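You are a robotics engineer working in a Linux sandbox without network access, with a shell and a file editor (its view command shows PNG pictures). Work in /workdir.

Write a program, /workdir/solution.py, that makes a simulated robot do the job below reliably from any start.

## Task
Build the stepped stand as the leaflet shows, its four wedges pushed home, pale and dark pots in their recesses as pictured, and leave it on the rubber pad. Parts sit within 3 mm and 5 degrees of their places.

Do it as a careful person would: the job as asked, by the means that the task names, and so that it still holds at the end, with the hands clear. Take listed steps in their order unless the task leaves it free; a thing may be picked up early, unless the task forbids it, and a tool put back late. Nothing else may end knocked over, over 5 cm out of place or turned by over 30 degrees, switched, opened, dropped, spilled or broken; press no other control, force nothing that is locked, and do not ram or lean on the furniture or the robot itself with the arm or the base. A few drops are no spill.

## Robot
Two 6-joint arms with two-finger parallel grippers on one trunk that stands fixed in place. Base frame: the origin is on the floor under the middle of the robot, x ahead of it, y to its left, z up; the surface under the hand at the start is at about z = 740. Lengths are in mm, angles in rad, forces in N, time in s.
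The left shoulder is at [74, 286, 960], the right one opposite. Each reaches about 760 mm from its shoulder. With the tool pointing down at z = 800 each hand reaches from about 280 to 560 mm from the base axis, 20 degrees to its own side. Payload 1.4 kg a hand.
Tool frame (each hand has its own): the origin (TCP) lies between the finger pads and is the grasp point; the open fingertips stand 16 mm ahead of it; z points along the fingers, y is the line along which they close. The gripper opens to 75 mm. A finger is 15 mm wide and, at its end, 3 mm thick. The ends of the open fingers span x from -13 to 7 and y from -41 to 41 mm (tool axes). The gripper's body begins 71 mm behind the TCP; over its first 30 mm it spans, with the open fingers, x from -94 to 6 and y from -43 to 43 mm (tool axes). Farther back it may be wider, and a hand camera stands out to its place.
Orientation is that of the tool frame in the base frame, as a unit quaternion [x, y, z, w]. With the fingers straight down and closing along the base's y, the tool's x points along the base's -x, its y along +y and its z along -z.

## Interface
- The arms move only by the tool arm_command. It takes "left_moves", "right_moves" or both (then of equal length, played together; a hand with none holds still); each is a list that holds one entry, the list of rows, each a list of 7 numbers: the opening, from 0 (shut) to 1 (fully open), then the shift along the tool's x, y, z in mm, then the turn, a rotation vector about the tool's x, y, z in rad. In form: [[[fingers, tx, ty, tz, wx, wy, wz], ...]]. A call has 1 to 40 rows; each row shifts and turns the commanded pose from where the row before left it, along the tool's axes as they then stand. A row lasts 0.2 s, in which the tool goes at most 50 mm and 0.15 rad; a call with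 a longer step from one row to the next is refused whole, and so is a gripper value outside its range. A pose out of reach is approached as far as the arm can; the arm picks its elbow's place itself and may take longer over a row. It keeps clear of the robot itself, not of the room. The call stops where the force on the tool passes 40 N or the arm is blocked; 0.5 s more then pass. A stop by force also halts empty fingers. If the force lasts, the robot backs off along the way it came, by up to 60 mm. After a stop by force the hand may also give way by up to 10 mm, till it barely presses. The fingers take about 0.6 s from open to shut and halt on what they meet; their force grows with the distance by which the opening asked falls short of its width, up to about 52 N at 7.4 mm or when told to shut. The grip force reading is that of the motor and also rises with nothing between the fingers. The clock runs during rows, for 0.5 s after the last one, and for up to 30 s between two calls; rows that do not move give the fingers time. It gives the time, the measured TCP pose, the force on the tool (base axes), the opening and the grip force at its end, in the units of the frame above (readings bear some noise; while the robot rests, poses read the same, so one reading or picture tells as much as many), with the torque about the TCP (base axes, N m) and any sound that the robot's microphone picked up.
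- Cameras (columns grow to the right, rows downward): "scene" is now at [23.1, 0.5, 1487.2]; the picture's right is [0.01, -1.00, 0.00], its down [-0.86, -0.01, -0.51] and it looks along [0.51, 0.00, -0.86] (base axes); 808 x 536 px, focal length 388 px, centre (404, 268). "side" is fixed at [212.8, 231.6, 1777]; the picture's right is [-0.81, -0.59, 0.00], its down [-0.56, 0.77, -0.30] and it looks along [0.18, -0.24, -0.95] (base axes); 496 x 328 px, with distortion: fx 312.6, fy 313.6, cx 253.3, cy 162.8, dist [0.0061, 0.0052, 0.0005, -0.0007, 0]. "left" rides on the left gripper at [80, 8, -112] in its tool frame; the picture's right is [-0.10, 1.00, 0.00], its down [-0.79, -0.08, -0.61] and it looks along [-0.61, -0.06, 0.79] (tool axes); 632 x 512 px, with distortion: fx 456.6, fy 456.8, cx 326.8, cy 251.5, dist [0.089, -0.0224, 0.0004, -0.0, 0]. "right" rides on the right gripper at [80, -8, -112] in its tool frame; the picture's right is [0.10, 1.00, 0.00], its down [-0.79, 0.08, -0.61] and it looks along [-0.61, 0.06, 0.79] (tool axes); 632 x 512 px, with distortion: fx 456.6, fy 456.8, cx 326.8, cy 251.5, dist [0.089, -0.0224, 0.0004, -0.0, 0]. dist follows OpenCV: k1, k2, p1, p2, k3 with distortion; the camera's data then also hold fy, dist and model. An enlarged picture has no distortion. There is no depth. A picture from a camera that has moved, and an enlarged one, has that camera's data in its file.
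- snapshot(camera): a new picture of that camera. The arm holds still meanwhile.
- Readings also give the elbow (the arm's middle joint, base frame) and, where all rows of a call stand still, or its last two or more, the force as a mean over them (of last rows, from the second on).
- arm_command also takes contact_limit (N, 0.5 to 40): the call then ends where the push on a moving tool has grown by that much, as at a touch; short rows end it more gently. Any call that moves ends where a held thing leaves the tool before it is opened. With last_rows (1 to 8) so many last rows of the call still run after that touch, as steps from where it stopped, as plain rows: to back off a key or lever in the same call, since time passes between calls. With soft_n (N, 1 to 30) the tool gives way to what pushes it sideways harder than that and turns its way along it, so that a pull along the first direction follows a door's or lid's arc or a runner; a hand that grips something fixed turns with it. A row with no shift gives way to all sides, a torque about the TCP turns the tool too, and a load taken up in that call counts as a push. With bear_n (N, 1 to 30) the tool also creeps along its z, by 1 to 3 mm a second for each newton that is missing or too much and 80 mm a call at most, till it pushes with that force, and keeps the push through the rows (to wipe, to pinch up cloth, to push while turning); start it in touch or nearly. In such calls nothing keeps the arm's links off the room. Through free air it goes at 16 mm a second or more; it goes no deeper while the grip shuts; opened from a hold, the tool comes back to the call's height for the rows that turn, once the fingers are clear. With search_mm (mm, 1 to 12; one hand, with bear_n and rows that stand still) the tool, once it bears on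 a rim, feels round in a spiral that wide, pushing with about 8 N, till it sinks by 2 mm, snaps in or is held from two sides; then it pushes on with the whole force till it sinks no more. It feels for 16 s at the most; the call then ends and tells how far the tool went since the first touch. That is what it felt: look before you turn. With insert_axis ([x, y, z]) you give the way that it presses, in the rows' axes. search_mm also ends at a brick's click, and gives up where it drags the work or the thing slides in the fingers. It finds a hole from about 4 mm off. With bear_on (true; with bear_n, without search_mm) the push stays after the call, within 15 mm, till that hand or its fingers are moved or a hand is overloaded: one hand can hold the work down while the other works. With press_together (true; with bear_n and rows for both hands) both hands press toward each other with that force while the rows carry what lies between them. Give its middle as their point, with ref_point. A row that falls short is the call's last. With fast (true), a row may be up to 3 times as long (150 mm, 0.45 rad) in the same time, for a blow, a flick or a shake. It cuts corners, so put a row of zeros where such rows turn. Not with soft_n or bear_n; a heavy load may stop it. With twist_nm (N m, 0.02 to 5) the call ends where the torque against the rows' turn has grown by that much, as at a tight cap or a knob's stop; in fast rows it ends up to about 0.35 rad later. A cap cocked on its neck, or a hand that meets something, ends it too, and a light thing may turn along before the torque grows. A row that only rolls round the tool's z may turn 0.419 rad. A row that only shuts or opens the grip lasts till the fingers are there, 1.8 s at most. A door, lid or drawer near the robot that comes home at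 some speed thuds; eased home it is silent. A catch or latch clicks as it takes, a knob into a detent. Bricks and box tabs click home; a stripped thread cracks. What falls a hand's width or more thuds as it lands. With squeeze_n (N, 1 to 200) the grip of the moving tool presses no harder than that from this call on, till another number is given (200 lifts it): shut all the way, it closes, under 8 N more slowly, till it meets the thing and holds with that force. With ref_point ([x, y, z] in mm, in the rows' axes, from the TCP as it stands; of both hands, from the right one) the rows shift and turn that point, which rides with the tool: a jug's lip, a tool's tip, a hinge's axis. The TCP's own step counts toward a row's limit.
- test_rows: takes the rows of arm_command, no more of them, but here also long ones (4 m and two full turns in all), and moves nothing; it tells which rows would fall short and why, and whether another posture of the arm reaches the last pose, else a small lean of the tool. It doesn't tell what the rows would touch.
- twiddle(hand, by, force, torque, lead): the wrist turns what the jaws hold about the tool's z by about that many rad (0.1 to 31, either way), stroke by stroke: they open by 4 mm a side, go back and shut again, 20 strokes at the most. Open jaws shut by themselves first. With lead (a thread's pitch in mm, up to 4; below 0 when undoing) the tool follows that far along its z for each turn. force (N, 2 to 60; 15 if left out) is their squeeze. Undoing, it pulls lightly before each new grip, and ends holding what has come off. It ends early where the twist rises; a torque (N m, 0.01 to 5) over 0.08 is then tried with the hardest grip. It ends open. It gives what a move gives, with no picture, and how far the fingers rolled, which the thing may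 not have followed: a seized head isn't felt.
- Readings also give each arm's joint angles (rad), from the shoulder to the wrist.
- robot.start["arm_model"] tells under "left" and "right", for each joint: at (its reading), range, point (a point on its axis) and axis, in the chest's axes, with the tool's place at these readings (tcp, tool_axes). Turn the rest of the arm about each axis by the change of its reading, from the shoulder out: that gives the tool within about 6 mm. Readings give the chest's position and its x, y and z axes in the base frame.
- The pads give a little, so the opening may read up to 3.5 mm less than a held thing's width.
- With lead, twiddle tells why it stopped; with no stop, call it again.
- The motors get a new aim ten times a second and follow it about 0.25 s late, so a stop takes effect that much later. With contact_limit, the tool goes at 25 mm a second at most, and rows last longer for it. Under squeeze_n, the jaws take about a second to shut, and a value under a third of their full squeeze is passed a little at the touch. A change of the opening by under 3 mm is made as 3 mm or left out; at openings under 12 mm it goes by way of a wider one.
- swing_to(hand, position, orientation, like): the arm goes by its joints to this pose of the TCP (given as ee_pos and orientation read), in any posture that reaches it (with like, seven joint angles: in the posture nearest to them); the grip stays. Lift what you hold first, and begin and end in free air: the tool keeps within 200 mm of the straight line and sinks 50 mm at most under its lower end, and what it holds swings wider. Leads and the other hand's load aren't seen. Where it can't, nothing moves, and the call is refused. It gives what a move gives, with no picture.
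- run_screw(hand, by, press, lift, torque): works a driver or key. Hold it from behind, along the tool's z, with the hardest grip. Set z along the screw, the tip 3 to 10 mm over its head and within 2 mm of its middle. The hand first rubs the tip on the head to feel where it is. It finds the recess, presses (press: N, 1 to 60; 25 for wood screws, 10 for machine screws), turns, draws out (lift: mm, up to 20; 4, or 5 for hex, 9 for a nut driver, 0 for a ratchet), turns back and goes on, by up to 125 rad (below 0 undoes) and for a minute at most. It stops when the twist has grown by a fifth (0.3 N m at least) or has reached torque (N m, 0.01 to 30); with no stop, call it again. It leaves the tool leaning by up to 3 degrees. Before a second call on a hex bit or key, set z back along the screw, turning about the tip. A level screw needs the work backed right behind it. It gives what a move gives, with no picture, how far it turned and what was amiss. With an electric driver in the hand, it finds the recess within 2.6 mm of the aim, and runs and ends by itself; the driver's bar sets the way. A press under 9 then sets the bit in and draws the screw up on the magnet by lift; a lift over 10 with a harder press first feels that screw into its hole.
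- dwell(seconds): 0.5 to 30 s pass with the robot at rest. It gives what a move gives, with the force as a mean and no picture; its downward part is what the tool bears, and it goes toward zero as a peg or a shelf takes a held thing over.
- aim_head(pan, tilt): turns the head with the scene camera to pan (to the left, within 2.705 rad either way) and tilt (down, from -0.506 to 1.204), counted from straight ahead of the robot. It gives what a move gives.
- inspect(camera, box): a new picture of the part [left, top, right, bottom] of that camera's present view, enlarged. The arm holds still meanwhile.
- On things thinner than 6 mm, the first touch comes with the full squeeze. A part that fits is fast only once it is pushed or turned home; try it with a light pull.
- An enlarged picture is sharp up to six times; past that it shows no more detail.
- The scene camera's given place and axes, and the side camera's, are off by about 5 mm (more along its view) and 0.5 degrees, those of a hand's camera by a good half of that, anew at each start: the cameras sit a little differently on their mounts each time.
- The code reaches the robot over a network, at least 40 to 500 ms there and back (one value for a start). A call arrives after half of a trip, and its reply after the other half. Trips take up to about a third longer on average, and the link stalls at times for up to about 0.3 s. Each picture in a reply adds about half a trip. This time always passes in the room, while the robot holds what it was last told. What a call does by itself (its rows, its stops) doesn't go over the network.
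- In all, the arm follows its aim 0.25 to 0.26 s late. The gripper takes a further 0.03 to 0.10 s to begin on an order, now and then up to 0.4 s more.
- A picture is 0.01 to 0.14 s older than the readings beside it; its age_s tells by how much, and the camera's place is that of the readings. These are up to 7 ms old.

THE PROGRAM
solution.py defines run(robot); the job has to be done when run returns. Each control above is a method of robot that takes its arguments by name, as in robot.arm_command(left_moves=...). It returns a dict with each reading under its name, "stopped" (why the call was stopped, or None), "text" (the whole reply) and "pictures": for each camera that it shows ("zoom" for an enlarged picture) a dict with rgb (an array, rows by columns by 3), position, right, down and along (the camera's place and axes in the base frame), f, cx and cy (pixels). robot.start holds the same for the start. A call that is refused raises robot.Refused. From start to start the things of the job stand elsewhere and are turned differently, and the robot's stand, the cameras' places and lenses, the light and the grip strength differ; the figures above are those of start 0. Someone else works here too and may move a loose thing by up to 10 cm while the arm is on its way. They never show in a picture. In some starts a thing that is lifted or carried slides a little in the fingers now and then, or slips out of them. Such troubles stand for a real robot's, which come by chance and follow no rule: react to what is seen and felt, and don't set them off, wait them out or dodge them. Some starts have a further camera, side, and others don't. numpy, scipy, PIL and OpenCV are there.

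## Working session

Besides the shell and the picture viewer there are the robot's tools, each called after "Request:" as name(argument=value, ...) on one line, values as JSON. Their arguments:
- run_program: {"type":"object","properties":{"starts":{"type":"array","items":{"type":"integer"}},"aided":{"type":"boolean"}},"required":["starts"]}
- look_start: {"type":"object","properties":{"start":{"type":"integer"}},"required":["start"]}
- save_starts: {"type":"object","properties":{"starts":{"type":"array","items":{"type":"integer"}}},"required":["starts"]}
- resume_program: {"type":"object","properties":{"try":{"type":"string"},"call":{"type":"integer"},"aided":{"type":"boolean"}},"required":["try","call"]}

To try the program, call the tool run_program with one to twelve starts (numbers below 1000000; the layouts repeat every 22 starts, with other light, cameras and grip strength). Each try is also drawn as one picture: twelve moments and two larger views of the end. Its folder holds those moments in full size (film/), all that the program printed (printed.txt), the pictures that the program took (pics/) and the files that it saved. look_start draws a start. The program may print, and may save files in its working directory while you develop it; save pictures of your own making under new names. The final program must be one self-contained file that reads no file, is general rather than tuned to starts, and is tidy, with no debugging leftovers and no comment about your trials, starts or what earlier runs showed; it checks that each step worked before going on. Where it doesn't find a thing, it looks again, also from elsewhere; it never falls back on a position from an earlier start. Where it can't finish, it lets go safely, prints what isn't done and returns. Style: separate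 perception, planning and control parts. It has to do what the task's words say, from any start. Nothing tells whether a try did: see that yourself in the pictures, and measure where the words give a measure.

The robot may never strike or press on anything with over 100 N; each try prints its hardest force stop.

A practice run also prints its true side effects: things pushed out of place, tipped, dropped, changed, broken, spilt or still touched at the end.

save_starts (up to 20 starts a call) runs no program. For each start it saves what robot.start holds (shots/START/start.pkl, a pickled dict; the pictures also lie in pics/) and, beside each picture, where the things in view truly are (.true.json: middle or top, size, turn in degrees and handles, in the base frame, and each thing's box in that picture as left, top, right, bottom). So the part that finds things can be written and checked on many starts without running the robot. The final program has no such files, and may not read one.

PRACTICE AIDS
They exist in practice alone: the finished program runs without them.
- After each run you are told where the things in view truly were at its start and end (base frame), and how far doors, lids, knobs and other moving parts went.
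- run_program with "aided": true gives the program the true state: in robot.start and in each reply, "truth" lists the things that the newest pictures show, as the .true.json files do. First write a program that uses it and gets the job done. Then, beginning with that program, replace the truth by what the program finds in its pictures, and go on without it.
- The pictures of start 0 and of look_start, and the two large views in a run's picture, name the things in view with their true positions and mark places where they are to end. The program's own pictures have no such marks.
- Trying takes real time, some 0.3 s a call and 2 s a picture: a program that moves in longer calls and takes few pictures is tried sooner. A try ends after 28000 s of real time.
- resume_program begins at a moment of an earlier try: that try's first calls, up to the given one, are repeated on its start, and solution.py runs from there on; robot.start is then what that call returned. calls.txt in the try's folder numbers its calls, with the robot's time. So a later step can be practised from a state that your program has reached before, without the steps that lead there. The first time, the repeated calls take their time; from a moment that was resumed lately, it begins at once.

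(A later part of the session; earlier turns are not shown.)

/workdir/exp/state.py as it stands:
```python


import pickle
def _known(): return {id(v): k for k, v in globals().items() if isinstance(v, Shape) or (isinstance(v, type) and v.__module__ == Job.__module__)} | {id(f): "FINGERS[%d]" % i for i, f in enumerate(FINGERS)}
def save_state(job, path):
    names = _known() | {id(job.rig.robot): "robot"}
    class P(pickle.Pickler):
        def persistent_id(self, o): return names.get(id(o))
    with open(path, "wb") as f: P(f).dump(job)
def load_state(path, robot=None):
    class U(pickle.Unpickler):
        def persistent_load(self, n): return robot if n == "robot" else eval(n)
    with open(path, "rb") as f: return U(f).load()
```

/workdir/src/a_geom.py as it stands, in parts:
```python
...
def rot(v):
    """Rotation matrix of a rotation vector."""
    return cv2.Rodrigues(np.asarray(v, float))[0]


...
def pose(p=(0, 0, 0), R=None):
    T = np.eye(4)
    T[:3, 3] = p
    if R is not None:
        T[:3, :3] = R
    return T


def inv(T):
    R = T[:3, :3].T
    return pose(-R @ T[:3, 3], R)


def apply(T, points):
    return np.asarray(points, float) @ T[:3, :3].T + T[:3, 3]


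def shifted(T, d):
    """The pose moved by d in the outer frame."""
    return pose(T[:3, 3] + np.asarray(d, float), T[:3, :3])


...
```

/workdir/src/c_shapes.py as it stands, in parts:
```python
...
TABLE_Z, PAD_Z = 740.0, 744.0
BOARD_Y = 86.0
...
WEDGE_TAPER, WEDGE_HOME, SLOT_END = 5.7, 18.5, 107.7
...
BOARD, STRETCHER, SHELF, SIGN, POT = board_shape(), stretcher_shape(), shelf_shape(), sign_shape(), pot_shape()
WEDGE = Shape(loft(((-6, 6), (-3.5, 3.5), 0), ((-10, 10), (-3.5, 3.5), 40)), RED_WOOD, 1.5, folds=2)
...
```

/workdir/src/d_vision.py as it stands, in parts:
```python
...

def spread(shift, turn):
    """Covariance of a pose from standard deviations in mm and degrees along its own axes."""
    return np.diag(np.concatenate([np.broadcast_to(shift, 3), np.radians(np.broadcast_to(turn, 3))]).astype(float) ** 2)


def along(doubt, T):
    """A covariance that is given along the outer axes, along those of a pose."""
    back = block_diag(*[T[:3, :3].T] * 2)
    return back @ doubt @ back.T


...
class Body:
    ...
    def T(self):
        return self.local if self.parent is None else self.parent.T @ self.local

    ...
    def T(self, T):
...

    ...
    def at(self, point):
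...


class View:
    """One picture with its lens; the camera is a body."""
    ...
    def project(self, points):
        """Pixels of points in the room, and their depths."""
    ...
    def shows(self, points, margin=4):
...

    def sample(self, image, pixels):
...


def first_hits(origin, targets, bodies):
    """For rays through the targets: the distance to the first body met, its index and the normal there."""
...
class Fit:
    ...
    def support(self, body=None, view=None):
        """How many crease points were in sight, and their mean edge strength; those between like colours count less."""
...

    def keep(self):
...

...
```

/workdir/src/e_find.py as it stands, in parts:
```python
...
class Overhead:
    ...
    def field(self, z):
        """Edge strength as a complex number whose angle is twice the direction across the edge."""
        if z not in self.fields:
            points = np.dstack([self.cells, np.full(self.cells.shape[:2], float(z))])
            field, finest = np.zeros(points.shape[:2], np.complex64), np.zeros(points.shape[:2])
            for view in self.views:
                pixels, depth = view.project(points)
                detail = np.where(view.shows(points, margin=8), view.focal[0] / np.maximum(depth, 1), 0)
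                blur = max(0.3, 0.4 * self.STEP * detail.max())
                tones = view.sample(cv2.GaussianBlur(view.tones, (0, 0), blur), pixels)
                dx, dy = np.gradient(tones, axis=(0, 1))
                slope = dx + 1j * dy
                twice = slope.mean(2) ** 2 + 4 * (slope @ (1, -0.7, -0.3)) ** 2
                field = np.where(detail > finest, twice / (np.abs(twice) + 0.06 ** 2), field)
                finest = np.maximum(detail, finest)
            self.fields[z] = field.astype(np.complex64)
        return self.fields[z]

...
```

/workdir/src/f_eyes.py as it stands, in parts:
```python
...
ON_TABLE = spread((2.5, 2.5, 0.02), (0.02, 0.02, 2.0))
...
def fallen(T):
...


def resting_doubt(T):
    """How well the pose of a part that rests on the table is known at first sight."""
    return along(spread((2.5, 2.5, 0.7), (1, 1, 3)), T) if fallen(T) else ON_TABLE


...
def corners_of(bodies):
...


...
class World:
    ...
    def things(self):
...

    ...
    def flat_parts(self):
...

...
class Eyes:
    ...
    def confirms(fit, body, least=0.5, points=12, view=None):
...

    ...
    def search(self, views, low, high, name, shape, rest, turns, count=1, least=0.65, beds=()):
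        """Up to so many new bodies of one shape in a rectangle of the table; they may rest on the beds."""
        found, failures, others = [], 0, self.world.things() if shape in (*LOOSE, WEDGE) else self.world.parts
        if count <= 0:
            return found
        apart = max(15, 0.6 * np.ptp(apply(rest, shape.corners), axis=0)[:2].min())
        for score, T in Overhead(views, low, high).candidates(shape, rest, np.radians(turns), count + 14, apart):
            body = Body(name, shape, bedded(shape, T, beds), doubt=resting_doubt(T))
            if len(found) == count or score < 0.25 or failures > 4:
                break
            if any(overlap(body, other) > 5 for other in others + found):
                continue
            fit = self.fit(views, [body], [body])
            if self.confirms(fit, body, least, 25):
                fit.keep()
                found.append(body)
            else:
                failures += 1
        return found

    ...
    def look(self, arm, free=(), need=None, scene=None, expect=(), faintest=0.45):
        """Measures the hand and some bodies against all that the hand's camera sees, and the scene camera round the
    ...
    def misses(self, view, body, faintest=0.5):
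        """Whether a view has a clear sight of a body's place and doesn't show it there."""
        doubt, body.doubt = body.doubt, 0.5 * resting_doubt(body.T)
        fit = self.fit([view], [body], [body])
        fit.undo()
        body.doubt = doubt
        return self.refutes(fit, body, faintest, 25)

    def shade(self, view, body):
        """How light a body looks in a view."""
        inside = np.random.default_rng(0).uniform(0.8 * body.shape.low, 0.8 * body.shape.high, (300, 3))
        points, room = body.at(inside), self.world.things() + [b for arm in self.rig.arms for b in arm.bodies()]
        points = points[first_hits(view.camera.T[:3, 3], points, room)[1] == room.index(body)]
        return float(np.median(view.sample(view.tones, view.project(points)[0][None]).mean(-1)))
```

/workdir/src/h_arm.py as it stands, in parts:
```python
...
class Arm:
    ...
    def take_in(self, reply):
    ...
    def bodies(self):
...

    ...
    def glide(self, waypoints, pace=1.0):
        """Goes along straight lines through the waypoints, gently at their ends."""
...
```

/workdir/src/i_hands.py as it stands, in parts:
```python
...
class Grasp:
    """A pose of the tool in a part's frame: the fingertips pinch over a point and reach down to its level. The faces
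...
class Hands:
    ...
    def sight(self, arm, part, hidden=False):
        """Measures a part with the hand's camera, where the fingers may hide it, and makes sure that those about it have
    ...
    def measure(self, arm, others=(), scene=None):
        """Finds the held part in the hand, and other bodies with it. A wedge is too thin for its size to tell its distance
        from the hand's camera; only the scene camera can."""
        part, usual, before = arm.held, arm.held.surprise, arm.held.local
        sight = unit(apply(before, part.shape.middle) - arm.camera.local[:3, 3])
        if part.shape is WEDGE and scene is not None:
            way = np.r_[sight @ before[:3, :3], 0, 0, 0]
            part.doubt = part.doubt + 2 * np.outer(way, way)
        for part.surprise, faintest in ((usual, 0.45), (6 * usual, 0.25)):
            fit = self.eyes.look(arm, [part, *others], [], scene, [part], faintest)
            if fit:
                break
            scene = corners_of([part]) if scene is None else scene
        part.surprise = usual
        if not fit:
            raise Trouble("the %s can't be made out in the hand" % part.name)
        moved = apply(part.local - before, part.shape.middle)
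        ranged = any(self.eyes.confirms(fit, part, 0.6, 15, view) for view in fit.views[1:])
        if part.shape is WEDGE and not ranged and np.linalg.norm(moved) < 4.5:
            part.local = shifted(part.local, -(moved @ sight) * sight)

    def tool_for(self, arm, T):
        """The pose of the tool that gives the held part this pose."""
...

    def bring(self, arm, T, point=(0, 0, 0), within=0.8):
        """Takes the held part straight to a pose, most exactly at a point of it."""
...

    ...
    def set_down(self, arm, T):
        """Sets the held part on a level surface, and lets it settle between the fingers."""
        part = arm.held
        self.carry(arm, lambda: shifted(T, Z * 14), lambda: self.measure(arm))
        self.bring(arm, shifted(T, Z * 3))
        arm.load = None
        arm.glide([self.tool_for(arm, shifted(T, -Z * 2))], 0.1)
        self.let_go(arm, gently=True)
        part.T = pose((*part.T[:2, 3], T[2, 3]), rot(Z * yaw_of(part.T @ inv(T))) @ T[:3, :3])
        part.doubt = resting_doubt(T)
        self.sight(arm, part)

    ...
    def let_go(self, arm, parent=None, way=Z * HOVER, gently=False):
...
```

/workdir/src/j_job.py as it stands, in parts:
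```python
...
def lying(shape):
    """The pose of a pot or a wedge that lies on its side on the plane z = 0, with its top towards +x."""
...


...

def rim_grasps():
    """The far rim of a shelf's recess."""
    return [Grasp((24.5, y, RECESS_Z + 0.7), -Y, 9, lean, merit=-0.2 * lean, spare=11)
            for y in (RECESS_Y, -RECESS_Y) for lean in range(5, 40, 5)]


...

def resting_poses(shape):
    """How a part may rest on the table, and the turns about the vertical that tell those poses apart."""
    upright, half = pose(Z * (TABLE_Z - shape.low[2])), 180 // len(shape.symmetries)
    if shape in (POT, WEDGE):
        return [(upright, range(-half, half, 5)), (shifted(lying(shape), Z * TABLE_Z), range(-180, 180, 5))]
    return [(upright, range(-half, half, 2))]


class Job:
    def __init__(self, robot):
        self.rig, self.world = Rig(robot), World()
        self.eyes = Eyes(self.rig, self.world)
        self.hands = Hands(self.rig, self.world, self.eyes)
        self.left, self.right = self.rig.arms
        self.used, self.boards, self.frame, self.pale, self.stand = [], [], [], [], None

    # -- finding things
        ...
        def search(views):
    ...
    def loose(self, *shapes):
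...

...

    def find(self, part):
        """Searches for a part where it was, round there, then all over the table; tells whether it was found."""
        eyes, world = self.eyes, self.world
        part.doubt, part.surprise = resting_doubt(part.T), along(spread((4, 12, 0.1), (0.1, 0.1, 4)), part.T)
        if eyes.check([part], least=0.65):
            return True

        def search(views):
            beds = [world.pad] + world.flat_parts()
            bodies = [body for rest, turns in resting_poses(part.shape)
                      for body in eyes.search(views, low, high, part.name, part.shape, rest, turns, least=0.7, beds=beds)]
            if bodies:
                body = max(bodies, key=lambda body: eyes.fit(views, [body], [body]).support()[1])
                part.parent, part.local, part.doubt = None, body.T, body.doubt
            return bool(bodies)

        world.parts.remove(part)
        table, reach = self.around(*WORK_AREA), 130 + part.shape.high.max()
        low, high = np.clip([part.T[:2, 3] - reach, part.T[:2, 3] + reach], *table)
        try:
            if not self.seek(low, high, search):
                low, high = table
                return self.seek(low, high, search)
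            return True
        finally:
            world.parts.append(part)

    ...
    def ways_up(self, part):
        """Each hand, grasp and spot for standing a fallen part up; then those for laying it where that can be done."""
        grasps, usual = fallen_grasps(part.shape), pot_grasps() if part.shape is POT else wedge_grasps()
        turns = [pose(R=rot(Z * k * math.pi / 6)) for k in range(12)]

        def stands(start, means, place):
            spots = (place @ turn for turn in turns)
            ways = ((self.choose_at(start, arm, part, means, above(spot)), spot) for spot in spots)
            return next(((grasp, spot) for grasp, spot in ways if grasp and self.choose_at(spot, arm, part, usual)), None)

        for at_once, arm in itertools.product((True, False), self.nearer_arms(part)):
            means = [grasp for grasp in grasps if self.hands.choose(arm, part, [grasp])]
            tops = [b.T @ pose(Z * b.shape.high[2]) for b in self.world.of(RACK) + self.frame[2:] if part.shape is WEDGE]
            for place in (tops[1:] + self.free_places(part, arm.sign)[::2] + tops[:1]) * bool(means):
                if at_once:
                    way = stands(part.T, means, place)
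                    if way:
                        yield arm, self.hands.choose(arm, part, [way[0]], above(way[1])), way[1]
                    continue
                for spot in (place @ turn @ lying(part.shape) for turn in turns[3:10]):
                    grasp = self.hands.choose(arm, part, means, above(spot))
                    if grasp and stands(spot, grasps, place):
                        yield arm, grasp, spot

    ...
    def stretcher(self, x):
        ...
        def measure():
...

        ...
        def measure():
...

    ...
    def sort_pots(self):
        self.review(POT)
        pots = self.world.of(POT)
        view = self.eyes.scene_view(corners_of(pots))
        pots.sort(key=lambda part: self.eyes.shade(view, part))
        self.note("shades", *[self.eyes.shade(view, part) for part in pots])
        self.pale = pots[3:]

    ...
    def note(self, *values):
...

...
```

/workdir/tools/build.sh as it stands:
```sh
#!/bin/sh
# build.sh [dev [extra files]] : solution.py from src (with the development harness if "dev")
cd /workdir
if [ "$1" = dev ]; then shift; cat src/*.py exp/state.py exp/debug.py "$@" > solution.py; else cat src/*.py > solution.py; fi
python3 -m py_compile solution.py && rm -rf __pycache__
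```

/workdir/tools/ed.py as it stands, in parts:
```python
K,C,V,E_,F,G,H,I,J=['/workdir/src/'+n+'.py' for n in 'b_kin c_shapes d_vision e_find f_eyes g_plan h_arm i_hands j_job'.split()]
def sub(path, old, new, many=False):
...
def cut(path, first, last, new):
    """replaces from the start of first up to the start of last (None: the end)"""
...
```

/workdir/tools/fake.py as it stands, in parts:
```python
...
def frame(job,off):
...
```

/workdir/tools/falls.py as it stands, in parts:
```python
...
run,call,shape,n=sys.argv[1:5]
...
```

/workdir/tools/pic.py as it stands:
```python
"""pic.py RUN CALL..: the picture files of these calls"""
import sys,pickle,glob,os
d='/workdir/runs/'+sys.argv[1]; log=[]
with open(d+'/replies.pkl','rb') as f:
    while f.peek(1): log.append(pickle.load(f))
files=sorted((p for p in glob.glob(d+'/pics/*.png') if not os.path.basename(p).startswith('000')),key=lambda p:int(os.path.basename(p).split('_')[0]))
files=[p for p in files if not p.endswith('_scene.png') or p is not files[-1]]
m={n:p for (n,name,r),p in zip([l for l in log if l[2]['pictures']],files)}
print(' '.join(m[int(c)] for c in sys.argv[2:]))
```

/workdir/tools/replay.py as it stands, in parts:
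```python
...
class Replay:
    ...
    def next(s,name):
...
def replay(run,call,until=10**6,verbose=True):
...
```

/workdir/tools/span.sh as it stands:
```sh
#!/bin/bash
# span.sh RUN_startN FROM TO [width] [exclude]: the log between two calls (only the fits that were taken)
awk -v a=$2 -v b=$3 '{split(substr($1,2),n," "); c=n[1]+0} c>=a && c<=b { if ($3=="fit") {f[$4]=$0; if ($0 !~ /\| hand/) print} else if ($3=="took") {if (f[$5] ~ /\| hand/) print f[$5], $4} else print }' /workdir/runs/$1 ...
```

```bash
cd /workdir && sed -n 24,280p src/d_vision.py
```

```text
    that pose is known (doubt) and how far it goes off if the thing is disturbed (surprise)."""

    def __init__(self, name, shape, local, parent=None, doubt=None):
        self.name, self.shape, self.local, self.parent = name, shape, local, parent
        self.doubt = spread(0.1, 0.02) if doubt is None else doubt
        self.surprise = np.zeros((6, 6))

    @property
    def T(self):
        return self.local if self.parent is None else self.parent.T @ self.local

    @T.setter
    def T(self, T):
        self.local = T if self.parent is None else inv(self.parent.T) @ T

    def attach(self, parent):
        T, self.parent = self.T, parent
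        self.T = T

    def chain(self):
        return [self] + (self.parent.chain() if self.parent else [])

    def at(self, point):
        return apply(self.T, point)


class View:
    """One picture with its lens; the camera is a body."""

    def __init__(self, picture, camera):
        self.camera = camera
        self.rgb = np.asarray(picture["rgb"])
        self.size = np.array(self.rgb.shape[1::-1])
        self.focal = np.array([picture["f"], picture.get("fy", picture["f"])], float)
        self.centre = np.array([picture["cx"], picture["cy"]], float) - 0.5
        self.dist = np.array(picture.get("dist", np.zeros(5)), float)
        self.tones = np.log(cv2.GaussianBlur(self.rgb.astype(np.float32), (0, 0), 0.9) + 12)

    def project(self, points):
        """Pixels of points in the room, and their depths."""
        q = apply(inv(self.camera.T), points)
        depth = np.maximum(q[..., 2], 1e-3)
        x, y = np.clip(q[..., 0] / depth, -2, 2), np.clip(q[..., 1] / depth, -2, 2)
        k1, k2, p1, p2, k3 = self.dist
        r2 = np.minimum(x * x + y * y, 1.5)
        gain = 1 + r2 * (k1 + r2 * (k2 + r2 * k3))
        bent = np.stack([x * gain + 2 * p1 * x * y + p2 * (r2 + 2 * x * x),
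                         y * gain + 2 * p2 * x * y + p1 * (r2 + 2 * y * y)], -1)
        return bent * self.focal + self.centre, q[..., 2]

    def shows(self, points, margin=4):
        pixels, depth = self.project(points)
        return (depth > 20) & (pixels > margin).all(-1) & (pixels < self.size - 1 - margin).all(-1)

    def sample(self, image, pixels):
        pixels = pixels.astype(np.float32)
        return cv2.remap(image, pixels[..., 0], pixels[..., 1], cv2.INTER_LINEAR, borderMode=cv2.BORDER_REPLICATE)


def first_hits(origin, targets, bodies):
    """For rays through the targets: the distance to the first body met, its index and the normal there."""
    rays = targets - origin
    rays /= np.linalg.norm(rays, axis=1, keepdims=True)
    nearest, which, normals = np.full(len(rays), np.inf), np.full(len(rays), -1), np.zeros_like(rays)
    for index, body in enumerate(bodies):
        T, shape = body.T, body.shape
        start, local = apply(inv(T), origin), rays @ T[:3, :3]
        with np.errstate(divide="ignore", invalid="ignore"):
            a, b = (shape.low - start) / local, (shape.high - start) / local
        entry, leave = np.minimum(a, b).max(1), np.maximum(a, b).min(1)
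        near = np.flatnonzero((entry <= leave) & (leave > 0) & (entry < nearest))
        if len(near):
            t, n = shape.pierce(start, local[near])
            closer = t < nearest[near]
            near = near[closer]
            nearest[near], which[near], normals[near] = t[closer], index, n[closer] @ T[:3, :3].T
    return nearest, which, normals


class Trace:
    """The creases of one body that one view should show, and the edges that the picture has across them."""

    def __init__(self, view, body, room, screens):
        self.view, self.body = view, body
        local, tangents = body.shape.edges
        T, eye = body.T, view.camera.T[:3, 3]
        points, tangents = apply(T, local), tangents @ T[:3, :3].T
        keep = np.flatnonzero(view.shows(points, margin=6))
        if len(keep):
            reach = np.linalg.norm(points[keep] - eye, axis=1)
            keep = keep[first_hits(eye, points[keep], room + screens)[0] > reach - 0.5]
        points, tangents = points[keep], tangents[keep]
        sight = points - eye
        reach = np.linalg.norm(sight, axis=1, keepdims=True)
        across = np.cross(sight / reach, tangents)
        lie = np.linalg.norm(across, axis=1, keepdims=True)
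        pixel = across / np.maximum(lie, 1e-6) * reach / view.focal[0]
        good = lie[:, 0] > 0.15
        self.warmer = self.brighter = self.telling = np.zeros(0)
        if len(keep):
            sides = [first_hits(eye, points + k * pixel, room) for k in (-2.8, -0.3, 0.3, 2.8)]
            for (_, b0, n0), (_, b1, n1) in (sides[:2], sides[2:]):
                good &= (b0 == b1) & (np.linalg.norm(n0 - n1, axis=1) < 0.3)
            (d0, b0, n0), (d1, b1, n1) = sides[1:3]
            tints = np.array([b.shape.tint for b in room] + [np.nan])
            contrast = np.nan_to_num(np.sign(tints[b1] - tints[b0]))
            self.warmer = contrast * (np.minimum(tints[b0], tints[b1]) < WOOD)
            self.telling = np.where(contrast == 0, 0.3, 1.0)
            rise = n1[:, 2] - n0[:, 2]
            self.brighter = np.where((tints[b0] == tints[b1]) & (np.abs(rise) > 0.5), np.sign(rise), 0)
            if body.shape.tint == DARK:
                self.brighter = np.where(tints[b0] == DARK, 1, 0) - (tints[b1] == DARK)
                good &= self.brighter != 0
            good &= (tints[b0] != tints[b1]) | (np.linalg.norm(n0 - n1, axis=1) > 0.4)
        self.local = local[keep][good]
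        self.warmer, self.brighter, self.telling = self.warmer[good], self.brighter[good], self.telling[good]
        points, tangents, pixel = points[good], tangents[good], pixel[good]
        self.start = view.project(points)[0]
        along = view.project(points + 0.1 * tangents)[0] - self.start
        self.along = along / np.linalg.norm(along, axis=1, keepdims=True)
        self.normal = self.along[:, ::-1] * (1, -1)
        self.normal *= np.sign(((view.project(points + pixel)[0] - self.start) * self.normal).sum(1))[:, None]

    def __len__(self):
        return len(self.local)

    def linearise(self, free):
        """Each point's present offset along its normal, and how that changes with the free bodies' poses."""
        points = self.body.at(self.local)
        pixels = self.view.project(points)[0]
        pull = np.stack([((self.view.project(points + 0.05 * e)[0] - pixels) * self.normal).sum(1)
                         for e in np.eye(3)], 1) / 0.05
        J = np.zeros((len(points), 6 * len(free)))
        for i, body in enumerate(free):
            sign = (body in self.body.chain()) - (body in self.view.camera.chain())
            if sign:
                T = body.T
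                J[:, 6 * i:6 * i + 6] = sign * np.hstack([pull @ T[:3, :3], np.cross(points - T[:3, 3], pull) @ T[:3, :3]])
        return ((pixels - self.start) * self.normal).sum(1), J

    def scan(self, radius):
        """Edge strength (0 to 1) along each normal, kept at its peaks only, and the peaks' exact places."""
        steps = np.arange(-radius - 2, radius + 3)
        line = self.start[:, None] + steps[None, :, None] * self.normal[:, None]
        tones = np.mean([self.view.sample(self.view.tones, line + k * self.along[:, None]) for k in (-2, 0, 2)], 0)
        slope = (tones[:, 2:] - tones[:, :-2]) / 2
        light, warmth = slope.mean(2), slope[..., 0] - 0.7 * slope[..., 1] - 0.3 * slope[..., 2]
        size = np.sqrt(light ** 2 + 4 * warmth ** 2)
        before, here, after = size[:, :-2], size[:, 1:-1], size[:, 2:]
        peak = (here >= before) & (here > after)
        place = steps[2:-2] + np.where(peak, 0.5 * (before - after) / np.minimum(before - 2 * here + after, -1e-9), 0)
        wrong = (warmth[:, 1:-1] * self.warmer[:, None] < -0.002) | (light[:, 1:-1] * self.brighter[:, None] < 0)
        strength = here ** 2 / (here ** 2 + 0.03 ** 2)
        return np.where(peak, strength * np.where(wrong, 0.25, 1.0), 0), place


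class Fit:
    """Moves the free bodies, within their doubts, until the creases of the seen ones lie on the pictures' edges."""

    def __init__(self, views, seen, free, room, screens=()):
        self.views, self.seen, self.free = views, seen, free
        self.room, self.screens = list(room), list(screens)
        self.origins = [b.local.copy() for b in free]
        self.prior = block_diag(*(b.doubt for b in free))
        self.state = np.zeros(6 * len(free))
        self.posterior = self.prior
        self.traces = []

    def _set(self, state):
        self.state = state
        for body, origin, d in zip(self.free, self.origins, state.reshape(-1, 6)):
            body.local = origin @ pose(d[:3], rot(d[3:]))

    def _gather(self, radius=None):
        traces = (Trace(v, b, self.room, self.screens) for v in self.views for b in self.seen)
        self.traces = [t for t in traces if len(t) >= 4]
        if not self.traces:
            return False
        self.J = np.vstack([t.linearise(self.free)[1] for t in self.traces])
        self.unsure = np.sqrt(((self.J @ self.prior) * self.J).sum(1))
        self.radius = radius or int(np.clip(3 * np.percentile(self.unsure, 90) + 4, 6, 90))
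        self.strength, self.place = (np.vstack(a) for a in zip(*(t.scan(self.radius) for t in self.traces)))
        self.share = np.concatenate([np.full(len(t), min(1.0, math.sqrt(40 / len(t)))) for t in self.traces])
        return True

    def _match(self, offset, width):
        """The best edge near each point: how far off it is and how much it counts."""
        miss = self.place - offset[:, None]
        vote = self.strength * np.exp(-0.5 * (miss / width) ** 2)
        rows, best = np.arange(len(miss)), vote.argmax(1)
        return miss[rows, best], vote[rows, best]

    def _descend(self, step, widths):
        stiffness = np.linalg.inv(self.prior)
        for width in widths:
            miss, vote = self._match(self.J @ step, width)
            weighted = self.J.T * (vote * self.share / max(0.8, 0.7 * width) ** 2)
            posterior = np.linalg.inv(weighted @ self.J + stiffness)
            step = step + posterior @ (weighted @ miss - stiffness @ (self.state + step))
        total = self.state + step
        score = self._match(self.J @ step, 1.2)[1] @ self.share - 0.5 * total @ stiffness @ total
        return score, step, posterior

    def _guesses(self, count):
        """The most promising of many random poses drawn from the prior."""
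        rng = np.random.default_rng(0)
        rows = rng.permutation(len(self.J))[:400]
        J, root = self.J[rows], np.linalg.cholesky(self.prior)
        scale = max(1.5, 0.22 * np.median(self.unsure))
        draws = rng.standard_normal((count, len(root))) * rng.uniform(0.5, 1.4, (count, 1))
        for shrink in (1.0, 0.5):
            width = max(1.5, scale * shrink)
            span = np.arange(-self.radius, self.radius + 1)
            soft = np.max([np.roll(self.strength[rows], k, 1) * math.exp(-0.5 * (k / width) ** 2)
                           for k in range(-int(2 * width), int(2 * width) + 1)], 0)
            soft -= soft.mean(1, keepdims=True)
            columns = np.rint(draws @ (J @ root).T).astype(int) + self.radius
            gain = soft[np.arange(len(rows)), np.clip(columns, 0, len(span) - 1)] * ((columns >= 0) & (columns < len(span)))
            order = np.argsort(0.5 * (draws ** 2).sum(1) - gain @ self.share[rows])
            best = draws[order[:12]]
            draws = np.vstack([best, np.repeat(best, count // 24, 0)
                               + 0.22 * rng.standard_normal((count // 24 * 12, len(root)))])
        return best[:8] @ root.T, width

    def solve(self):
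        if not self._gather():
            return self
        starts, width = [np.zeros_like(self.state)], 2.0
        if np.percentile(self.unsure, 80) > 2:
            guesses, width = self._guesses(3000)
            starts += list(guesses)
        widths = list(np.geomspace(1.5 * width, 1.2, 7))
        self._set(self.state + max((self._descend(s, widths) for s in starts), key=lambda r: r[0])[1])
        for widths in ((2.0, 1.6, 1.3, 1.0, 1.0), (1.2, 1.0, 0.9, 0.9)):
            if self._gather(radius=6):
                _, step, self.posterior = self._descend(np.zeros_like(self.state), widths)
                self._set(self.state + step)
                self.votes = self._match(self.J @ step, 1.2)[1]
        return self

    def support(self, body=None, view=None):
        """How many crease points were in sight, and their mean edge strength; those between like colours count less."""
        weights = [(body in [None] + t.body.chain() and view in (None, t.view)) * t.telling for t in self.traces]
        weights = np.concatenate(weights + [[]])
        count = np.count_nonzero(weights)
        return count, float(self.votes @ weights / weights.sum()) if count else 0.0

    def keep(self):
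        for i, body in enumerate(self.free):
            body.doubt = self.posterior[6 * i:6 * i + 6, 6 * i:6 * i + 6] + spread(0.03, 0.01)

    def undo(self):
        self.found = self.state
        self._set(np.zeros_like(self.state))

    def redo(self):
        self._set(self.found)
```

```bash
cd /workdir && tools/span.sh 052_start63 566 590 200 | head -40; tools/pic.py 052_start63 574 575 576 577 578 579 580 581 582 583 584 585 586 587 2>/dev/null || python3 tools/pic.py 052_start63 574 575 576 577 578 579 580 581 582 583 584 585 586 587; cat tools/wt.py; ls | head -80 | tr '\n' ' '
```

```text
[566] r 3 at [511.5 -410.6 791.7] miss [-1.2 -0.4 -0.3] F [0.8 -0.7 0.5] o 19.00
[567] r 1 at [512.5 -411.1 792 ] miss [-2.2 0.1 -0.6] F [0.9 -0.6 1.3] o 5.80
[568] r 6 at [512 -410.6 814.5] miss [0.5 -0.5 2.5] F [-0.5 -0.4 -0.4] o 5.80
[569] fit 284 205/0.82 | hand 59/0.76 d[0.5 0 -0.2] [-0 0.2 -0 ]; wedge 59/0.76 d[0 -0.6 0.5] [-0.7 0.6 -0.4] calm
[569] route [[511.0, -411.0, 855.0], [492.0, -299.0, 932.0], [485.0, -84.0, 1005.0], [406.0, -67.0, 854.0], [406.0, -67.0, 837.0]] 0.6s
[570] r 36 at [407 -68.6 837.7] miss [-1.4 1.4 -0.4] F [0.8 -0.6 0.3] o 5.80
[571] fit 286 585/0.73 | hand 64/0.74 d[-0.2 -0 0.4] [-0.4 -0.2 0.1]; wedge 64/0.74 d[0.8 0.1 -0.2] [0.2 -0.5 -0.3] calm
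[572] r 4 at [406.1 -67.8 826.8] miss [-0.3 0.7 -0.6] F [0.2 0.1 -0.5] o 5.80
[573] r 3 at [406.1 -67.8 826.8] miss [-0.3 0.6 -0.6] F [-0.4 0 0.3] o 5.80
[574] r 3 at [405.6 -67.1 826.2] miss [0.2 -0 -0 ] F [-0.9 -0.9 -0.2] o 5.80
[575] r 5 at [406.5 -66.2 824.2] miss [-0.7 -0.9 -2.9] F [-0.1 0.8 3.8] o 5.80
[575] > let_go right
[576] r 2 at [406.1 -66.3 824.1] miss [0.5 0.1 0 ] F [-1.5 -2.1 0.9] o 5.80
[577] r 1 at [406.2 -65.8 824.3] miss [0.4 -0.4 -0.2] F [0.4 -1.3 -0.7] o 12.70
[578] r 1 at [406.2 -65.8 824.3] miss [0.4 -0.4 -0.1] F [0.1 -0.5 1 ] o 18.70
[579] r 7 at [405.1 -66.3 866.6] miss [1.1 0.4 2.7] F [-0.1 -0.5 -0.7] o 18.70
[580] fit 288 585/0.69 | hand 0/0.00 d[-0.2 -1.3 0.9] [-0.3 0.2 -0 ]; wedge 87/0.19 d[-0.5 0.7 0 ] [-0 -0 0.4] calm
[580] TROUBLE the wedge went astray [414.6 -66.2 777.1] [-0.1 -1.9 0.3] 
[580] > recover 
[581] l 2 at [302.9 401.8 1002.9] miss [-1.6 -0.5 -0.6] F [-0.5 -0.2 -0.1] o 18.70
[582] l 3 at [304.4 402.4 1003.3] miss [-1.5 -0.7 -0.4] F [-0.5 -1 -0.3] o 18.70
[583] r 2 at [405.3 -66.3 866.5] miss [-0.2 0.1 0.2] F [0.1 -0.4 0.2] o 18.70
[584] r 3 at [405.3 -66.4 866.5] miss [0 0 -0] F [-0.3 -0.1 0.6] o 18.70
[584] route [[301.0, -254.0, 980.0], [290.0, -399.0, 1015.0]] 0.1s
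[585] r 19 at [289.8 -399.4 1014.1] miss [0.2 0.1 0.9] F [0.3 0.1 -0.3] o 18.70
[585] > watch
[586] > fit_frame 
[586] fit 290 1030/0.89 | stand 1030/0.89 d[0 0.1 0 ] [-0 0 -0]; board 359/0.84 d[-0.3 -0.1 0 ] [-0 -0 0]; board 230/0.84 d[-0.2 0.6 0 ] [0.4 0 0.6]; stretcher 217/0.94 d[0.4 -0.3 0.1] [-0 -0.8 0 ]
[586] fit 291 1031/0.89 | stand 1031/0.89 d[-0 -0 0] [-0 0 -0]; board 359/0.84 d[-0 0 0] [-0 -0 0]; board 231/0.84 d[-0 0 0] [0 0 0]; stretcher 217/0.94 d[0 -0 0] [-0 -0 0]
[586] watch [354.3 -67.5 744 ] [-0.1 0 0.4] [-0.3 -86.1 0 ] [-0 -0 0] 0.84 [-0.2 86.6 0 ] [0.4 0 0.6] 0.84
[586] > find wedge
[587] fit 292 100/0.06 | wedge 100/0.06 d[0.7 -1.8 -0 ] [-0 0 0]
[587] fit 293 105/0.11 | wedge 105/0.11 d[-10.5 -1.3 0.2] [0 -0 1.1]
[587] > seek 
[587] > outlooks 
[589] fit 294 0/0.00 0/0.00 | wedge 0/0.00 d[-1.7 -1.5 -0 ] [0 0 -0.2]
[589] fit 295 83/0.33 0/0.00 | wedge 83/0.33 d[2.5 -0.8 -0 ] [0 0 0.2]
[589] fit 296 83/0.26 0/0.00 | wedge 83/0.26 d[-2.4 1.2 -0 ] [-0 0 -0.1]
[589] fit 297 47/0.40 62/0.46 | wedge 109/0.43 d[3.5 0.7 0 ] [-0 0 2.6]
[589] fit 298 60/0.28 60/0.27 | wedge 120/0.27 d[-6 -1.4 -0 ] [-0 -0 -0.2]
"""wt.py RUN STATE CALL..: watch on the scene pictures of these calls, each from the saved state"""
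from replay import *
import dev
run,state=sys.argv[1],int(sys.argv[2])
for call in map(int,sys.argv[3:]):
    job=replay(run,state); r=job.rig.robot
    n,kind,rep=next(l for l in r.log if l[0]==call)
    for l in r.log:
        if l[0]<call and not l[2]['pictures']:
            for a in job.rig.arms: a.take_in(l[2])
    p=next(iter(rep['pictures'].values())); p['rgb']=cv2.imread(rep['file'])[...,::-1].copy()
    job.eyes.scene_view=lambda pts: View(p,job.eyes.head)
    t=time.time(); print('--',call,kind); job.watch(); print('%.1fs'%(time.time()-t))
NOTES.md exp old pics runs shots solution.py src start0 tools Traceback (most recent call last):
  File "/workdir/tools/pic.py", line 9, in <module>
    print(' '.join(m[int(c)] for c in sys.argv[2:]))
          ~~~~~~~~^^^^^^^^^^^^^^^^^^^^^^^^^^^^^^^^^
  File "/workdir/tools/pic.py", line 9, in <genexpr>
    print(' '.join(m[int(c)] for c in sys.argv[2:]))
                   ~^^^^^^^^
KeyError: 574
```

```bash
cd /workdir && cat > /tmp/e1.py <<'EOF'
exec(open('/workdir/tools/ed.py').read())
sub(F, '''def resting_doubt(T):
    """How well the pose of a part that rests on the table is known at first sight."""
    return along(spread((2.5, 2.5, 0.7), (1, 1, 3)), T) if fallen(T) else ON_TABLE
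''', '''def resting_doubt(shape, T):
    """How well the pose of a part that rests on a level surface is known at first sight. A wedge's foot isn't flat."""
    if fallen(T):
        return along(spread((2.5, 2.5, 0.7), (1, 1, 3)), T)
    return ON_TABLE + (shape is WEDGE) * spread(0.2, (0.3, 3.5, 1))
''')
sub(F, "doubt=resting_doubt(T))", "doubt=resting_doubt(shape, T))")
sub(F, "0.5 * resting_doubt(body.T)", "0.5 * resting_doubt(body.shape, body.T)")
sub(F, '''            if self.confirms(fit, body, least, 25):
                fit.keep()
                found''', '''            if self.confirms(fit, body, least, 25) and (shape is not WEDGE or self.dark_red(views, body)):
                fit.keep()
                found''')
cut(F, "    def shade(self, view, body):", None, '') if False else None
s = open(F).read()
s = s[:s.index("    def shade(self, view, body):")] + '''    def colours(self, view, body):
        """The tones that a view has at some points of a body that nothing hides."""
        inside = np.random.default_rng(0).uniform(0.8 * body.shape.low, 0.8 * body.shape.high, (300, 3))
        points, room = body.at(inside), [body] + self.world.things() + [b for arm in self.rig.arms for b in arm.bodies()]
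        points = points[view.shows(points) & (first_hits(view.camera.T[:3, 3], points, room)[1] == 0)]
        return view.sample(view.tones, view.project(points)[0][None])[0] if len(points) else np.zeros((0, 3))

    def dark_red(self, views, body):
        tones, view = max(((self.colours(view, body), view) for view in views), key=lambda pair: len(pair[0]))
        light = np.percentile(view.tones.mean(2), 90)
        return len(tones) > 0 and np.median(tones @ WARMTH) > 0.17 and np.median(tones.mean(1)) < light - 0.3
'''
open(F, 'w').write(s)
sub(J, "self.eyes.shade(view, part))\n        self.note(\"shades\", *[self.eyes.shade(view, part) for part in pots])",
    "np.median(self.eyes.colours(view, part).mean(1)))\n        self.note(\"shades\", *[np.median(self.eyes.colours(view, part).mean(1)) for part in pots])")
sub(V, "slope[..., 0] - 0.7 * slope[..., 1] - 0.3 * slope[..., 2]", "slope @ WARMTH")
sub(E_, "(slope @ (1, -0.7, -0.3))", "(slope @ WARMTH)")
sub(V, "def spread(shift, turn):", "WARMTH = np.array([1, -0.7, -0.3], np.float32)\n\n\ndef spread(shift, turn):")
sub(I, '''        self.bring(arm, shifted(T, Z * 3))
        arm.load = None
        arm.glide([self.tool_for(arm, shifted(T, -Z * 2))], 0.1)
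        self.let_go(arm, gently=True)''', '''        self.bring(arm, shifted(T, Z * 4))
        self.measure(arm)
        self.bring(arm, shifted(T, Z * 3))
        arm.load = None
        arm.glide([self.tool_for(arm, shifted(T, -Z * 2))], 0.1)
        self.let_go(arm, gently=True)''')
sub(I, '''        part.doubt = resting_doubt(T)
''', '''        part.doubt = resting_doubt(part.shape, T)
        part.surprise = 3 * part.doubt
''')
sub(I, '''        for part.surprise, faintest in ((usual, 0.45), (6 * usual, 0.25)):
            fit = self.eyes.look(arm, [part, *others], [], scene, [part], faintest)
            if fit:
                break
            scene = corners_of([part]) if scene is None else scene
''', '''        tries = [(usual, 0.45, scene), (6 * usual, 0.25, corners_of([part]) if scene is None else scene)]
        for part.surprise, faintest, points in [(0.01 * usual, 0.7, None)] * (part.shape is WEDGE and scene is None) + tries:
            fit = self.eyes.look(arm, [part, *others], [], points, [part], faintest)
            if fit:
                break
''')
sub(J, "resting_doubt(part.T)", "resting_doubt(part.shape, part.T)", True)
EOF
cat tools/ed.py; sed -n 1,5p src/d_vision.py; python3 /tmp/e1.py && grep -n "resting_doubt\|shade\|lying(" src/*.py exp/*.py tools/*.py | cut -c1-150
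```

```text
K,C,V,E_,F,G,H,I,J=['/workdir/src/'+n+'.py' for n in 'b_kin c_shapes d_vision e_find f_eyes g_plan h_arm i_hands j_job'.split()]
def sub(path, old, new, many=False):
    s=open(path).read()
    assert s.count(old)>=1, (path, 'missing', old[:70])
    assert many or s.count(old)==1, (path, 'many', old[:70])
    open(path,'w').write(s.replace(old,new))
def cut(path, first, last, new):
    """replaces from the start of first up to the start of last (None: the end)"""
    s=open(path).read(); a=s.index(first); b=len(s) if last is None else s.index(last,a+1)
    open(path,'w').write(s[:a]+new+s[b:])


# ---------------------------------------------------------------- perception: fitting solids to pictures

def spread(shift, turn):
src/f_eyes.py:17:def resting_doubt(shape, T):
src/f_eyes.py:149:            body = Body(name, shape, bedded(shape, T, beds), doubt=resting_doubt(shape, T))
src/f_eyes.py:218:        doubt, body.doubt = body.doubt, 0.5 * resting_doubt(body.shape, body.T)
src/i_hands.py:290:        part.doubt = resting_doubt(part.shape, T)
src/j_job.py:50:def lying(shape):
src/j_job.py:60:    frame, slants = inv(lying(shape)), range(-48, 75, 6)
src/j_job.py:101:        return [(upright, range(-half, half, 5)), (shifted(lying(shape), Z * TABLE_Z), range(-180, 180, 5))]
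src/j_job.py:242:        part.doubt, part.surprise = resting_doubt(part.shape, part.T), along(spread((4, 12, 0.1), (0.1, 0.1, 4)), part.T)
src/j_job.py:415:                for spot in (place @ turn @ lying(part.shape) for turn in turns[3:10]):
src/j_job.py:425:                self.hands.take(arm, part, grasp, resting_doubt(part.shape, part.T))
src/j_job.py:833:        self.note("shades", *[np.median(self.eyes.colours(view, part).mean(1)) for part in pots])
tools/falls.py:10:        p=c+rng.normal(0,60,2); T=pose((*p,TABLE_Z+w.rise((*p,0))),rot(Z*rng.uniform(-3.14,3.14)))@lying(shape)
```

```bash
cd /workdir && cat > /tmp/e2.py <<'EOF'
exec(open('/workdir/tools/ed.py').read())
cut(J, "def lying(shape):", "def rim_grasps():", '''def lying(shape):
    """The poses of a pot or a wedge that lies on a side on the plane z = 0, with its top towards +x."""
    turns = [rot(Y * math.radians(83.8))] if shape is POT else \\
        [rot(Y * math.pi / 2) @ rot(Z * math.pi / 2), rot(Y * math.radians(90 - WEDGE_TAPER))]
    return [pose(-Z * (shape.solids @ R[2]).min(), R) for R in turns]


@functools.cache
def fallen_grasps(shape):
    """Across a pot or a wedge that lies on a side, the fingers slanting towards its foot by as much as need be; or along
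    a wedge that lies flat."""
    def across(frame, point, width, spare, turns):
        return [Grasp(point, sense * X, width, -sense * slant, 0, -0.1 * abs(slant - 45) - 0.4 * abs(turn), spare, 0, turn, frame)
                for sense in (1, -1) for slant in range(-48, 75, 6) for turn in turns]

    frames = [inv(T) for T in lying(shape)]
    if shape is POT:
        return across(frames[0], (37, 0, 14), 46, 16, (0, 14, -14, 26, -26))
    return across(frames[0], (29, 0, 1.2), 18, 13, (0, 18, -18)) + across(frames[1], (29, 0, 5), 7, 14, (0, 18, -18)) \\
        + [Grasp((20, 0, 1.2), sense * Y, 40, lean, merit=-10, spare=12, frame=frames[0])
           for sense in (1, -1) for lean in range(-12, 50, 6)]


''')
cut(J, "def resting_poses(shape):", "class Job:", '''def resting_poses(shape, level=TABLE_Z):
    """How a part may rest on a level, and the turns about the vertical that tell those poses apart."""
    upright, half = pose(Z * (level - shape.low[2])), 180 // len(shape.symmetries)
    if shape in (POT, WEDGE):
        return [(upright, range(-half, half, 5))] + [(shifted(T, Z * level), range(-180, 180, 5)) for T in lying(shape)]
    return [(upright, range(-half, half, 2))]


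''')
sub(J, '''            beds = [world.pad] + world.flat_parts()
            bodies = [body for rest, turns in resting_poses(part.shape)
                      for body in eyes.search(views, low, high, part.name, part.shape, rest, turns, least=0.7, beds=beds)]
''', '''            bodies = list(self.sightings(part, views, low, high))
''')
sub(J, '''    def find(self, part):
''', '''    def sightings(self, part, views, low, high):
        """Where some views show the like of a part in a rectangle of the table or, a wedge, on a stretcher."""
        eyes, beds = self.eyes, [self.world.pad] + self.world.flat_parts()
        for rest, turns in resting_poses(part.shape):
            yield from eyes.search(views, low, high, part.name, part.shape, rest, turns, least=0.7, beds=beds)
        for bearer in self.frame[2:] * (part.shape is WEDGE):
            corners = corners_of([bearer])
            for rest, turns in resting_poses(WEDGE, bearer.at(Z * STRETCHER.high[2])[2]):
                bodies = eyes.search(views, corners.min(0)[:2] - 25, corners.max(0)[:2] + 25, part.name, WEDGE, rest, turns)
                yield from (b for b in bodies if (np.abs(apply(inv(bearer.T), b.at(WEDGE.middle))[:2]) < (18, BOARD_Y - 6)).all())

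    def find(self, part):
''')
sub(J, "for spot in (place @ turn @ lying(part.shape) for turn in turns[3:10]):",
       "for spot in (place @ turn @ side for turn in turns[3:10]):")
sub(J, '''        turns = [pose(R=rot(Z * k * math.pi / 6)) for k in range(12)]
''', '''        turns = [pose(R=rot(Z * k * math.pi / 6)) for k in range(12)]
        side = max(lying(part.shape), key=lambda T: np.abs(T[2, :3]) @ np.abs(part.T[2, :3]))
''')
EOF
python3 /tmp/e2.py; cat tools/falls.py; cat tools/replay.py; sed -n 168,186p src/c_shapes.py
```

```text
"""Dry planning of standing fallen parts up. falls.py RUN CALL SHAPE N"""
from dry import *
def one(run,call,shape,seed):
    job=load_state('/workdir/runs/%s/state_%s.pkl'%(run,call)); w=job.world; w.trunk=w.fences[-1]; rng=np.random.default_rng(seed); LOGS.clear()
    job.eyes.scene_view=lambda *a:None; job.eyes.absent=[]
    job.make_way()
    part=job.loose(shape)[0]; home=part.T[:2,3]
    while True:
        c=home if rng.random()<0.7 or shape is POT else w.pad.T[:2,3]
        p=c+rng.normal(0,60,2); T=pose((*p,TABLE_Z+w.rise((*p,0))),rot(Z*rng.uniform(-3.14,3.14)))@lying(shape)
        if Obstacles([b for b in w.things()+w.fences if b is not part and b.shape not in (TABLE,PAD)]).clearance([(shape,T,0)],2)>1.9 and p[0]>w.pad.T[0,3]-160: break
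    part.T=T; t=time.time(); job.done=0
    try:
        job.stand_up(part); res='up at %s'%np.round(part.T[:2,3])
        if shape is WEDGE:
            for o in job.loose(WEDGE):
                if o is not part: w.parts.remove(o)
            job.wedge(*[(-1,0),(1,0),(-1,1),(1,1)][len([b for b in job.used if b.shape is WEDGE])]); res+=' in'
    except Trouble as e: res='FAIL %s %s'%(e,[f.name for f in traceback.extract_tb(e.__traceback__)][1:])
    print(seed,np.round(p),'top to %.0f'%np.degrees(math.atan2(T[1,2],T[0,2])),'%.0fs'%(time.time()-t),res,' '.join(LOGS),flush=True)
run,call,shape,n=sys.argv[1:5]
for s in (map(int,n.split(',')) if ',' in n else range(int(n))): one(run,call,globals()[shape],s)
"""Feeds a run's recorded replies to the present code, from one of its saved states on."""
from dev import *
import os
class End(Exception): pass
class Replay:
    def __init__(s, run, call):
        s.dir='/workdir/runs/'+run; s.log=[]
        with open(s.dir+'/replies.pkl','rb') as f:
            while f.peek(1): s.log.append(pickle.load(f))
        files=sorted((p for p in glob.glob(s.dir+'/pics/*.png') if not os.path.basename(p).startswith('000')),key=lambda p:int(os.path.basename(p).split('_')[0]))
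        for (n,name,r),p in zip([l for l in s.log if l[2]['pictures']][::-1],files[::-1]): r['file']=p
        s.log=[l for l in s.log if l[0]>call]; s.n=call; s.job=None; s.until=10**6
    def next(s,name):
        while s.log and s.log[0][0]<=s.until:
            if name=='arm_command' and s.log[0][1]!=name and s.last: return s.last
            s.n,kind,r=s.log.pop(0)
            if not r['pictures']: s.last=r
            if kind==name:
                for p in r['pictures'].values(): p['rgb']=cv2.imread(r['file'])[...,::-1].copy()
                return r
            if not r['pictures']:
                for a in s.job.rig.arms: a.take_in(r)
        raise End()
    last=None
    def arm_command(s,**k): return s.next('arm_command')
    def aim_head(s,**k): return s.next('aim_head')
    def snapshot(s,camera): return s.next(camera)
    def inspect(s,camera,box): return s.next(camera)
TRUE=lambda w:''
def replay(run,call,until=10**6,verbose=True):
    r=Replay(run,call); r.until=until; r.job=job=load_state(r.dir+'/state_%d.pkl'%call,r)
    if verbose: Job.note=Hands.note=lambda self,*a:print(r.n,*[('%.2f'%v if isinstance(v,float) else v) for v in a])
    return job
def say(fit): print('  '+' '.join('%d/%.2f'%fit.support(view=v) for v in fit.views[:3]),'|','; '.join('%s %d/%.2f d%s %s'%(b.name,*fit.support(b),d[:3],np.degrees(d[3:])) for b,d in list(zip(fit.free,fit.state.reshape(-1,6)))[:3]))
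np.set_printoptions(precision=1)
    wall += mirrored(panel(((half(rim) - 10, half(rim)), rim), ((half(55) - 4, half(55)), 55)), 1)
    solids = [s @ rot(Z * k * math.pi / 2).T for k in range(4) for s in wall]
    solids.append(block((-17, 17), (-17, 17), (0, 4)))
    return Shape(solids, spacing=3.0, hull=Shape(loft(*(((-half(z), half(z)),) * 2 + (z,) for z in (0, 55)))), folds=4)


BOARD, STRETCHER, SHELF, SIGN, POT = board_shape(), stretcher_shape(), shelf_shape(), sign_shape(), pot_shape()
WEDGE = Shape(loft(((-6, 6), (-3.5, 3.5), 0), ((-10, 10), (-3.5, 3.5), 40)), RED_WOOD, 1.5, folds=2)
LOOSE = STRETCHER, SHELF, POT
FRAME_PLACES = [-Y * BOARD_Y, Y * BOARD_Y] + [(x, 0, MORTISE_Z - 1) for x in MORTISE_X]
FRAME = Shape([solid + place for shape, place in zip((BOARD, BOARD, STRETCHER, STRETCHER), FRAME_PLACES) for solid in shape.solids])
PAD = Shape([block((-125, 125), (-135, 135), (-4, 0))], GREY, spacing=5.0)
TABLE = Shape([block((-170, 520), (-450, 1200), (-40, -4))], GREEN)
RACK = Shape([block((-80, 80.5), y, (0, z)) for y, z in (((-44, 44), 5), ((-44, -32.8), 20), ((-19.2, 19.2), 20), ((32.8, 44), 20))])
WEDGE_HOLDER = Shape([block((-18, 18), (-66, 66), (0, 18))])
SIGN_RIB = Shape([block((-16, -3.8), (-50, 50), (0, 16.7))])
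SIGN_HOLDER = Shape([block((-16, 16), (-50, 50), (0, 5))] + mirrored(SIGN_RIB.solids, 0))
LEAFLET = Shape([prism([(0, 0), (3, 0), (146, 268), (143, 268)], 1, -210, 210)], GREY, spacing=8.0)
```

```bash
cd /workdir && tools/build.sh dev && cat > tools/ft.py <<'EOF'
"""ft.py RUN STATE FROM TO: wedge sightings in the scene pictures of these calls, one by one"""
from replay import *
run,state,a,b=sys.argv[1],*map(int,sys.argv[2:5])
job=replay(run,state); r=job.rig.robot
part=job.loose(WEDGE)[-1] if len(sys.argv)<6 else job.loose(WEDGE)[0]
part=max(job.loose(WEDGE), key=lambda b: b.T[1,3]); job.world.parts.remove(part)
for n,kind,rep in r.log:
    if not rep['pictures']:
        for arm in job.rig.arms: arm.take_in(rep)
    elif a<=n<=b and kind=='scene':
        p=next(iter(rep['pictures'].values())); p['rgb']=cv2.imread(rep['file'])[...,::-1].copy()
        v=View(p,job.eyes.head); t=time.time()
        # rectangle seen
        g=np.array([(x,y,740) for x in range(150,800,10) for y in range(-560,460,10)]); g=g[v.shows(g)]
        found=list(job.sightings(part,[v],g.min(0)[:2],g.max(0)[:2]))
        print(n,g.min(0)[:2],g.max(0)[:2],'%.0fs'%(time.time()-t),[(np.round(f.at(WEDGE.middle)),np.round(f.T[2,:3],1),'%.2f'%job.eyes.fit([v],[f],[f]).support()[1]) for f in found],flush=True)
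EOF
cd tools && python3 ft.py 052_start63 553 586 606 2>&1 | tail -20
```

```text
586 [ 210 -430] [700 200] 3s [(array([502., -65., 750.]), array([-1. ,  0. ,  0.2]), '0.95'), (array([283.,   4., 781.]), array([-0.,  1.,  0.]), '0.70')]
587 [ 300 -280] [630 120] 2s [(array([501., -65., 750.]), array([-1. ,  0. ,  0.2]), '0.95')]
588 [ 190 -310] [520 130] 2s []
589 [ 350 -310] [720 130] 2s [(array([490.,  24., 748.]), array([-0.,  1.,  0.]), '0.03'), (array([502., -65., 750.]), array([-1. ,  0. ,  0.2]), '0.94')]
591 [ 190 -310] [520 130] 2s []
592 [ 350 -310] [720 130] 2s [(array([489.,  24., 748.]), array([-0.,  1., -0.]), '0.46'), (array([501., -65., 750.]), array([-1. ,  0. ,  0.2]), '0.93')]
596 [ 190 -310] [520 130] 2s [(array([283.,   5., 781.]), array([-0.,  1.,  0.]), '0.69')]
597 [ 350 -310] [720 130] 2s [(array([502., -65., 750.]), array([-1. ,  0. ,  0.2]), '0.93')]
601 [ 190 -310] [520 130] 2s []
602 [ 350 -310] [720 130] 2s [(array([502., -65., 750.]), array([-1. ,  0. ,  0.2]), '0.95')]
606 [ 190 -310] [520 130] 2s []
```

```bash
cd /workdir && f=$(python3 tools/pic.py 052_start63 589) && python3 -c "
import cv2,sys
im=cv2.imread('$f'); cv2.imwrite('/tmp/v.jpg',im)"; echo $f
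```

```text
/workdir/runs/052_start63/pics/639_zoom.png
```

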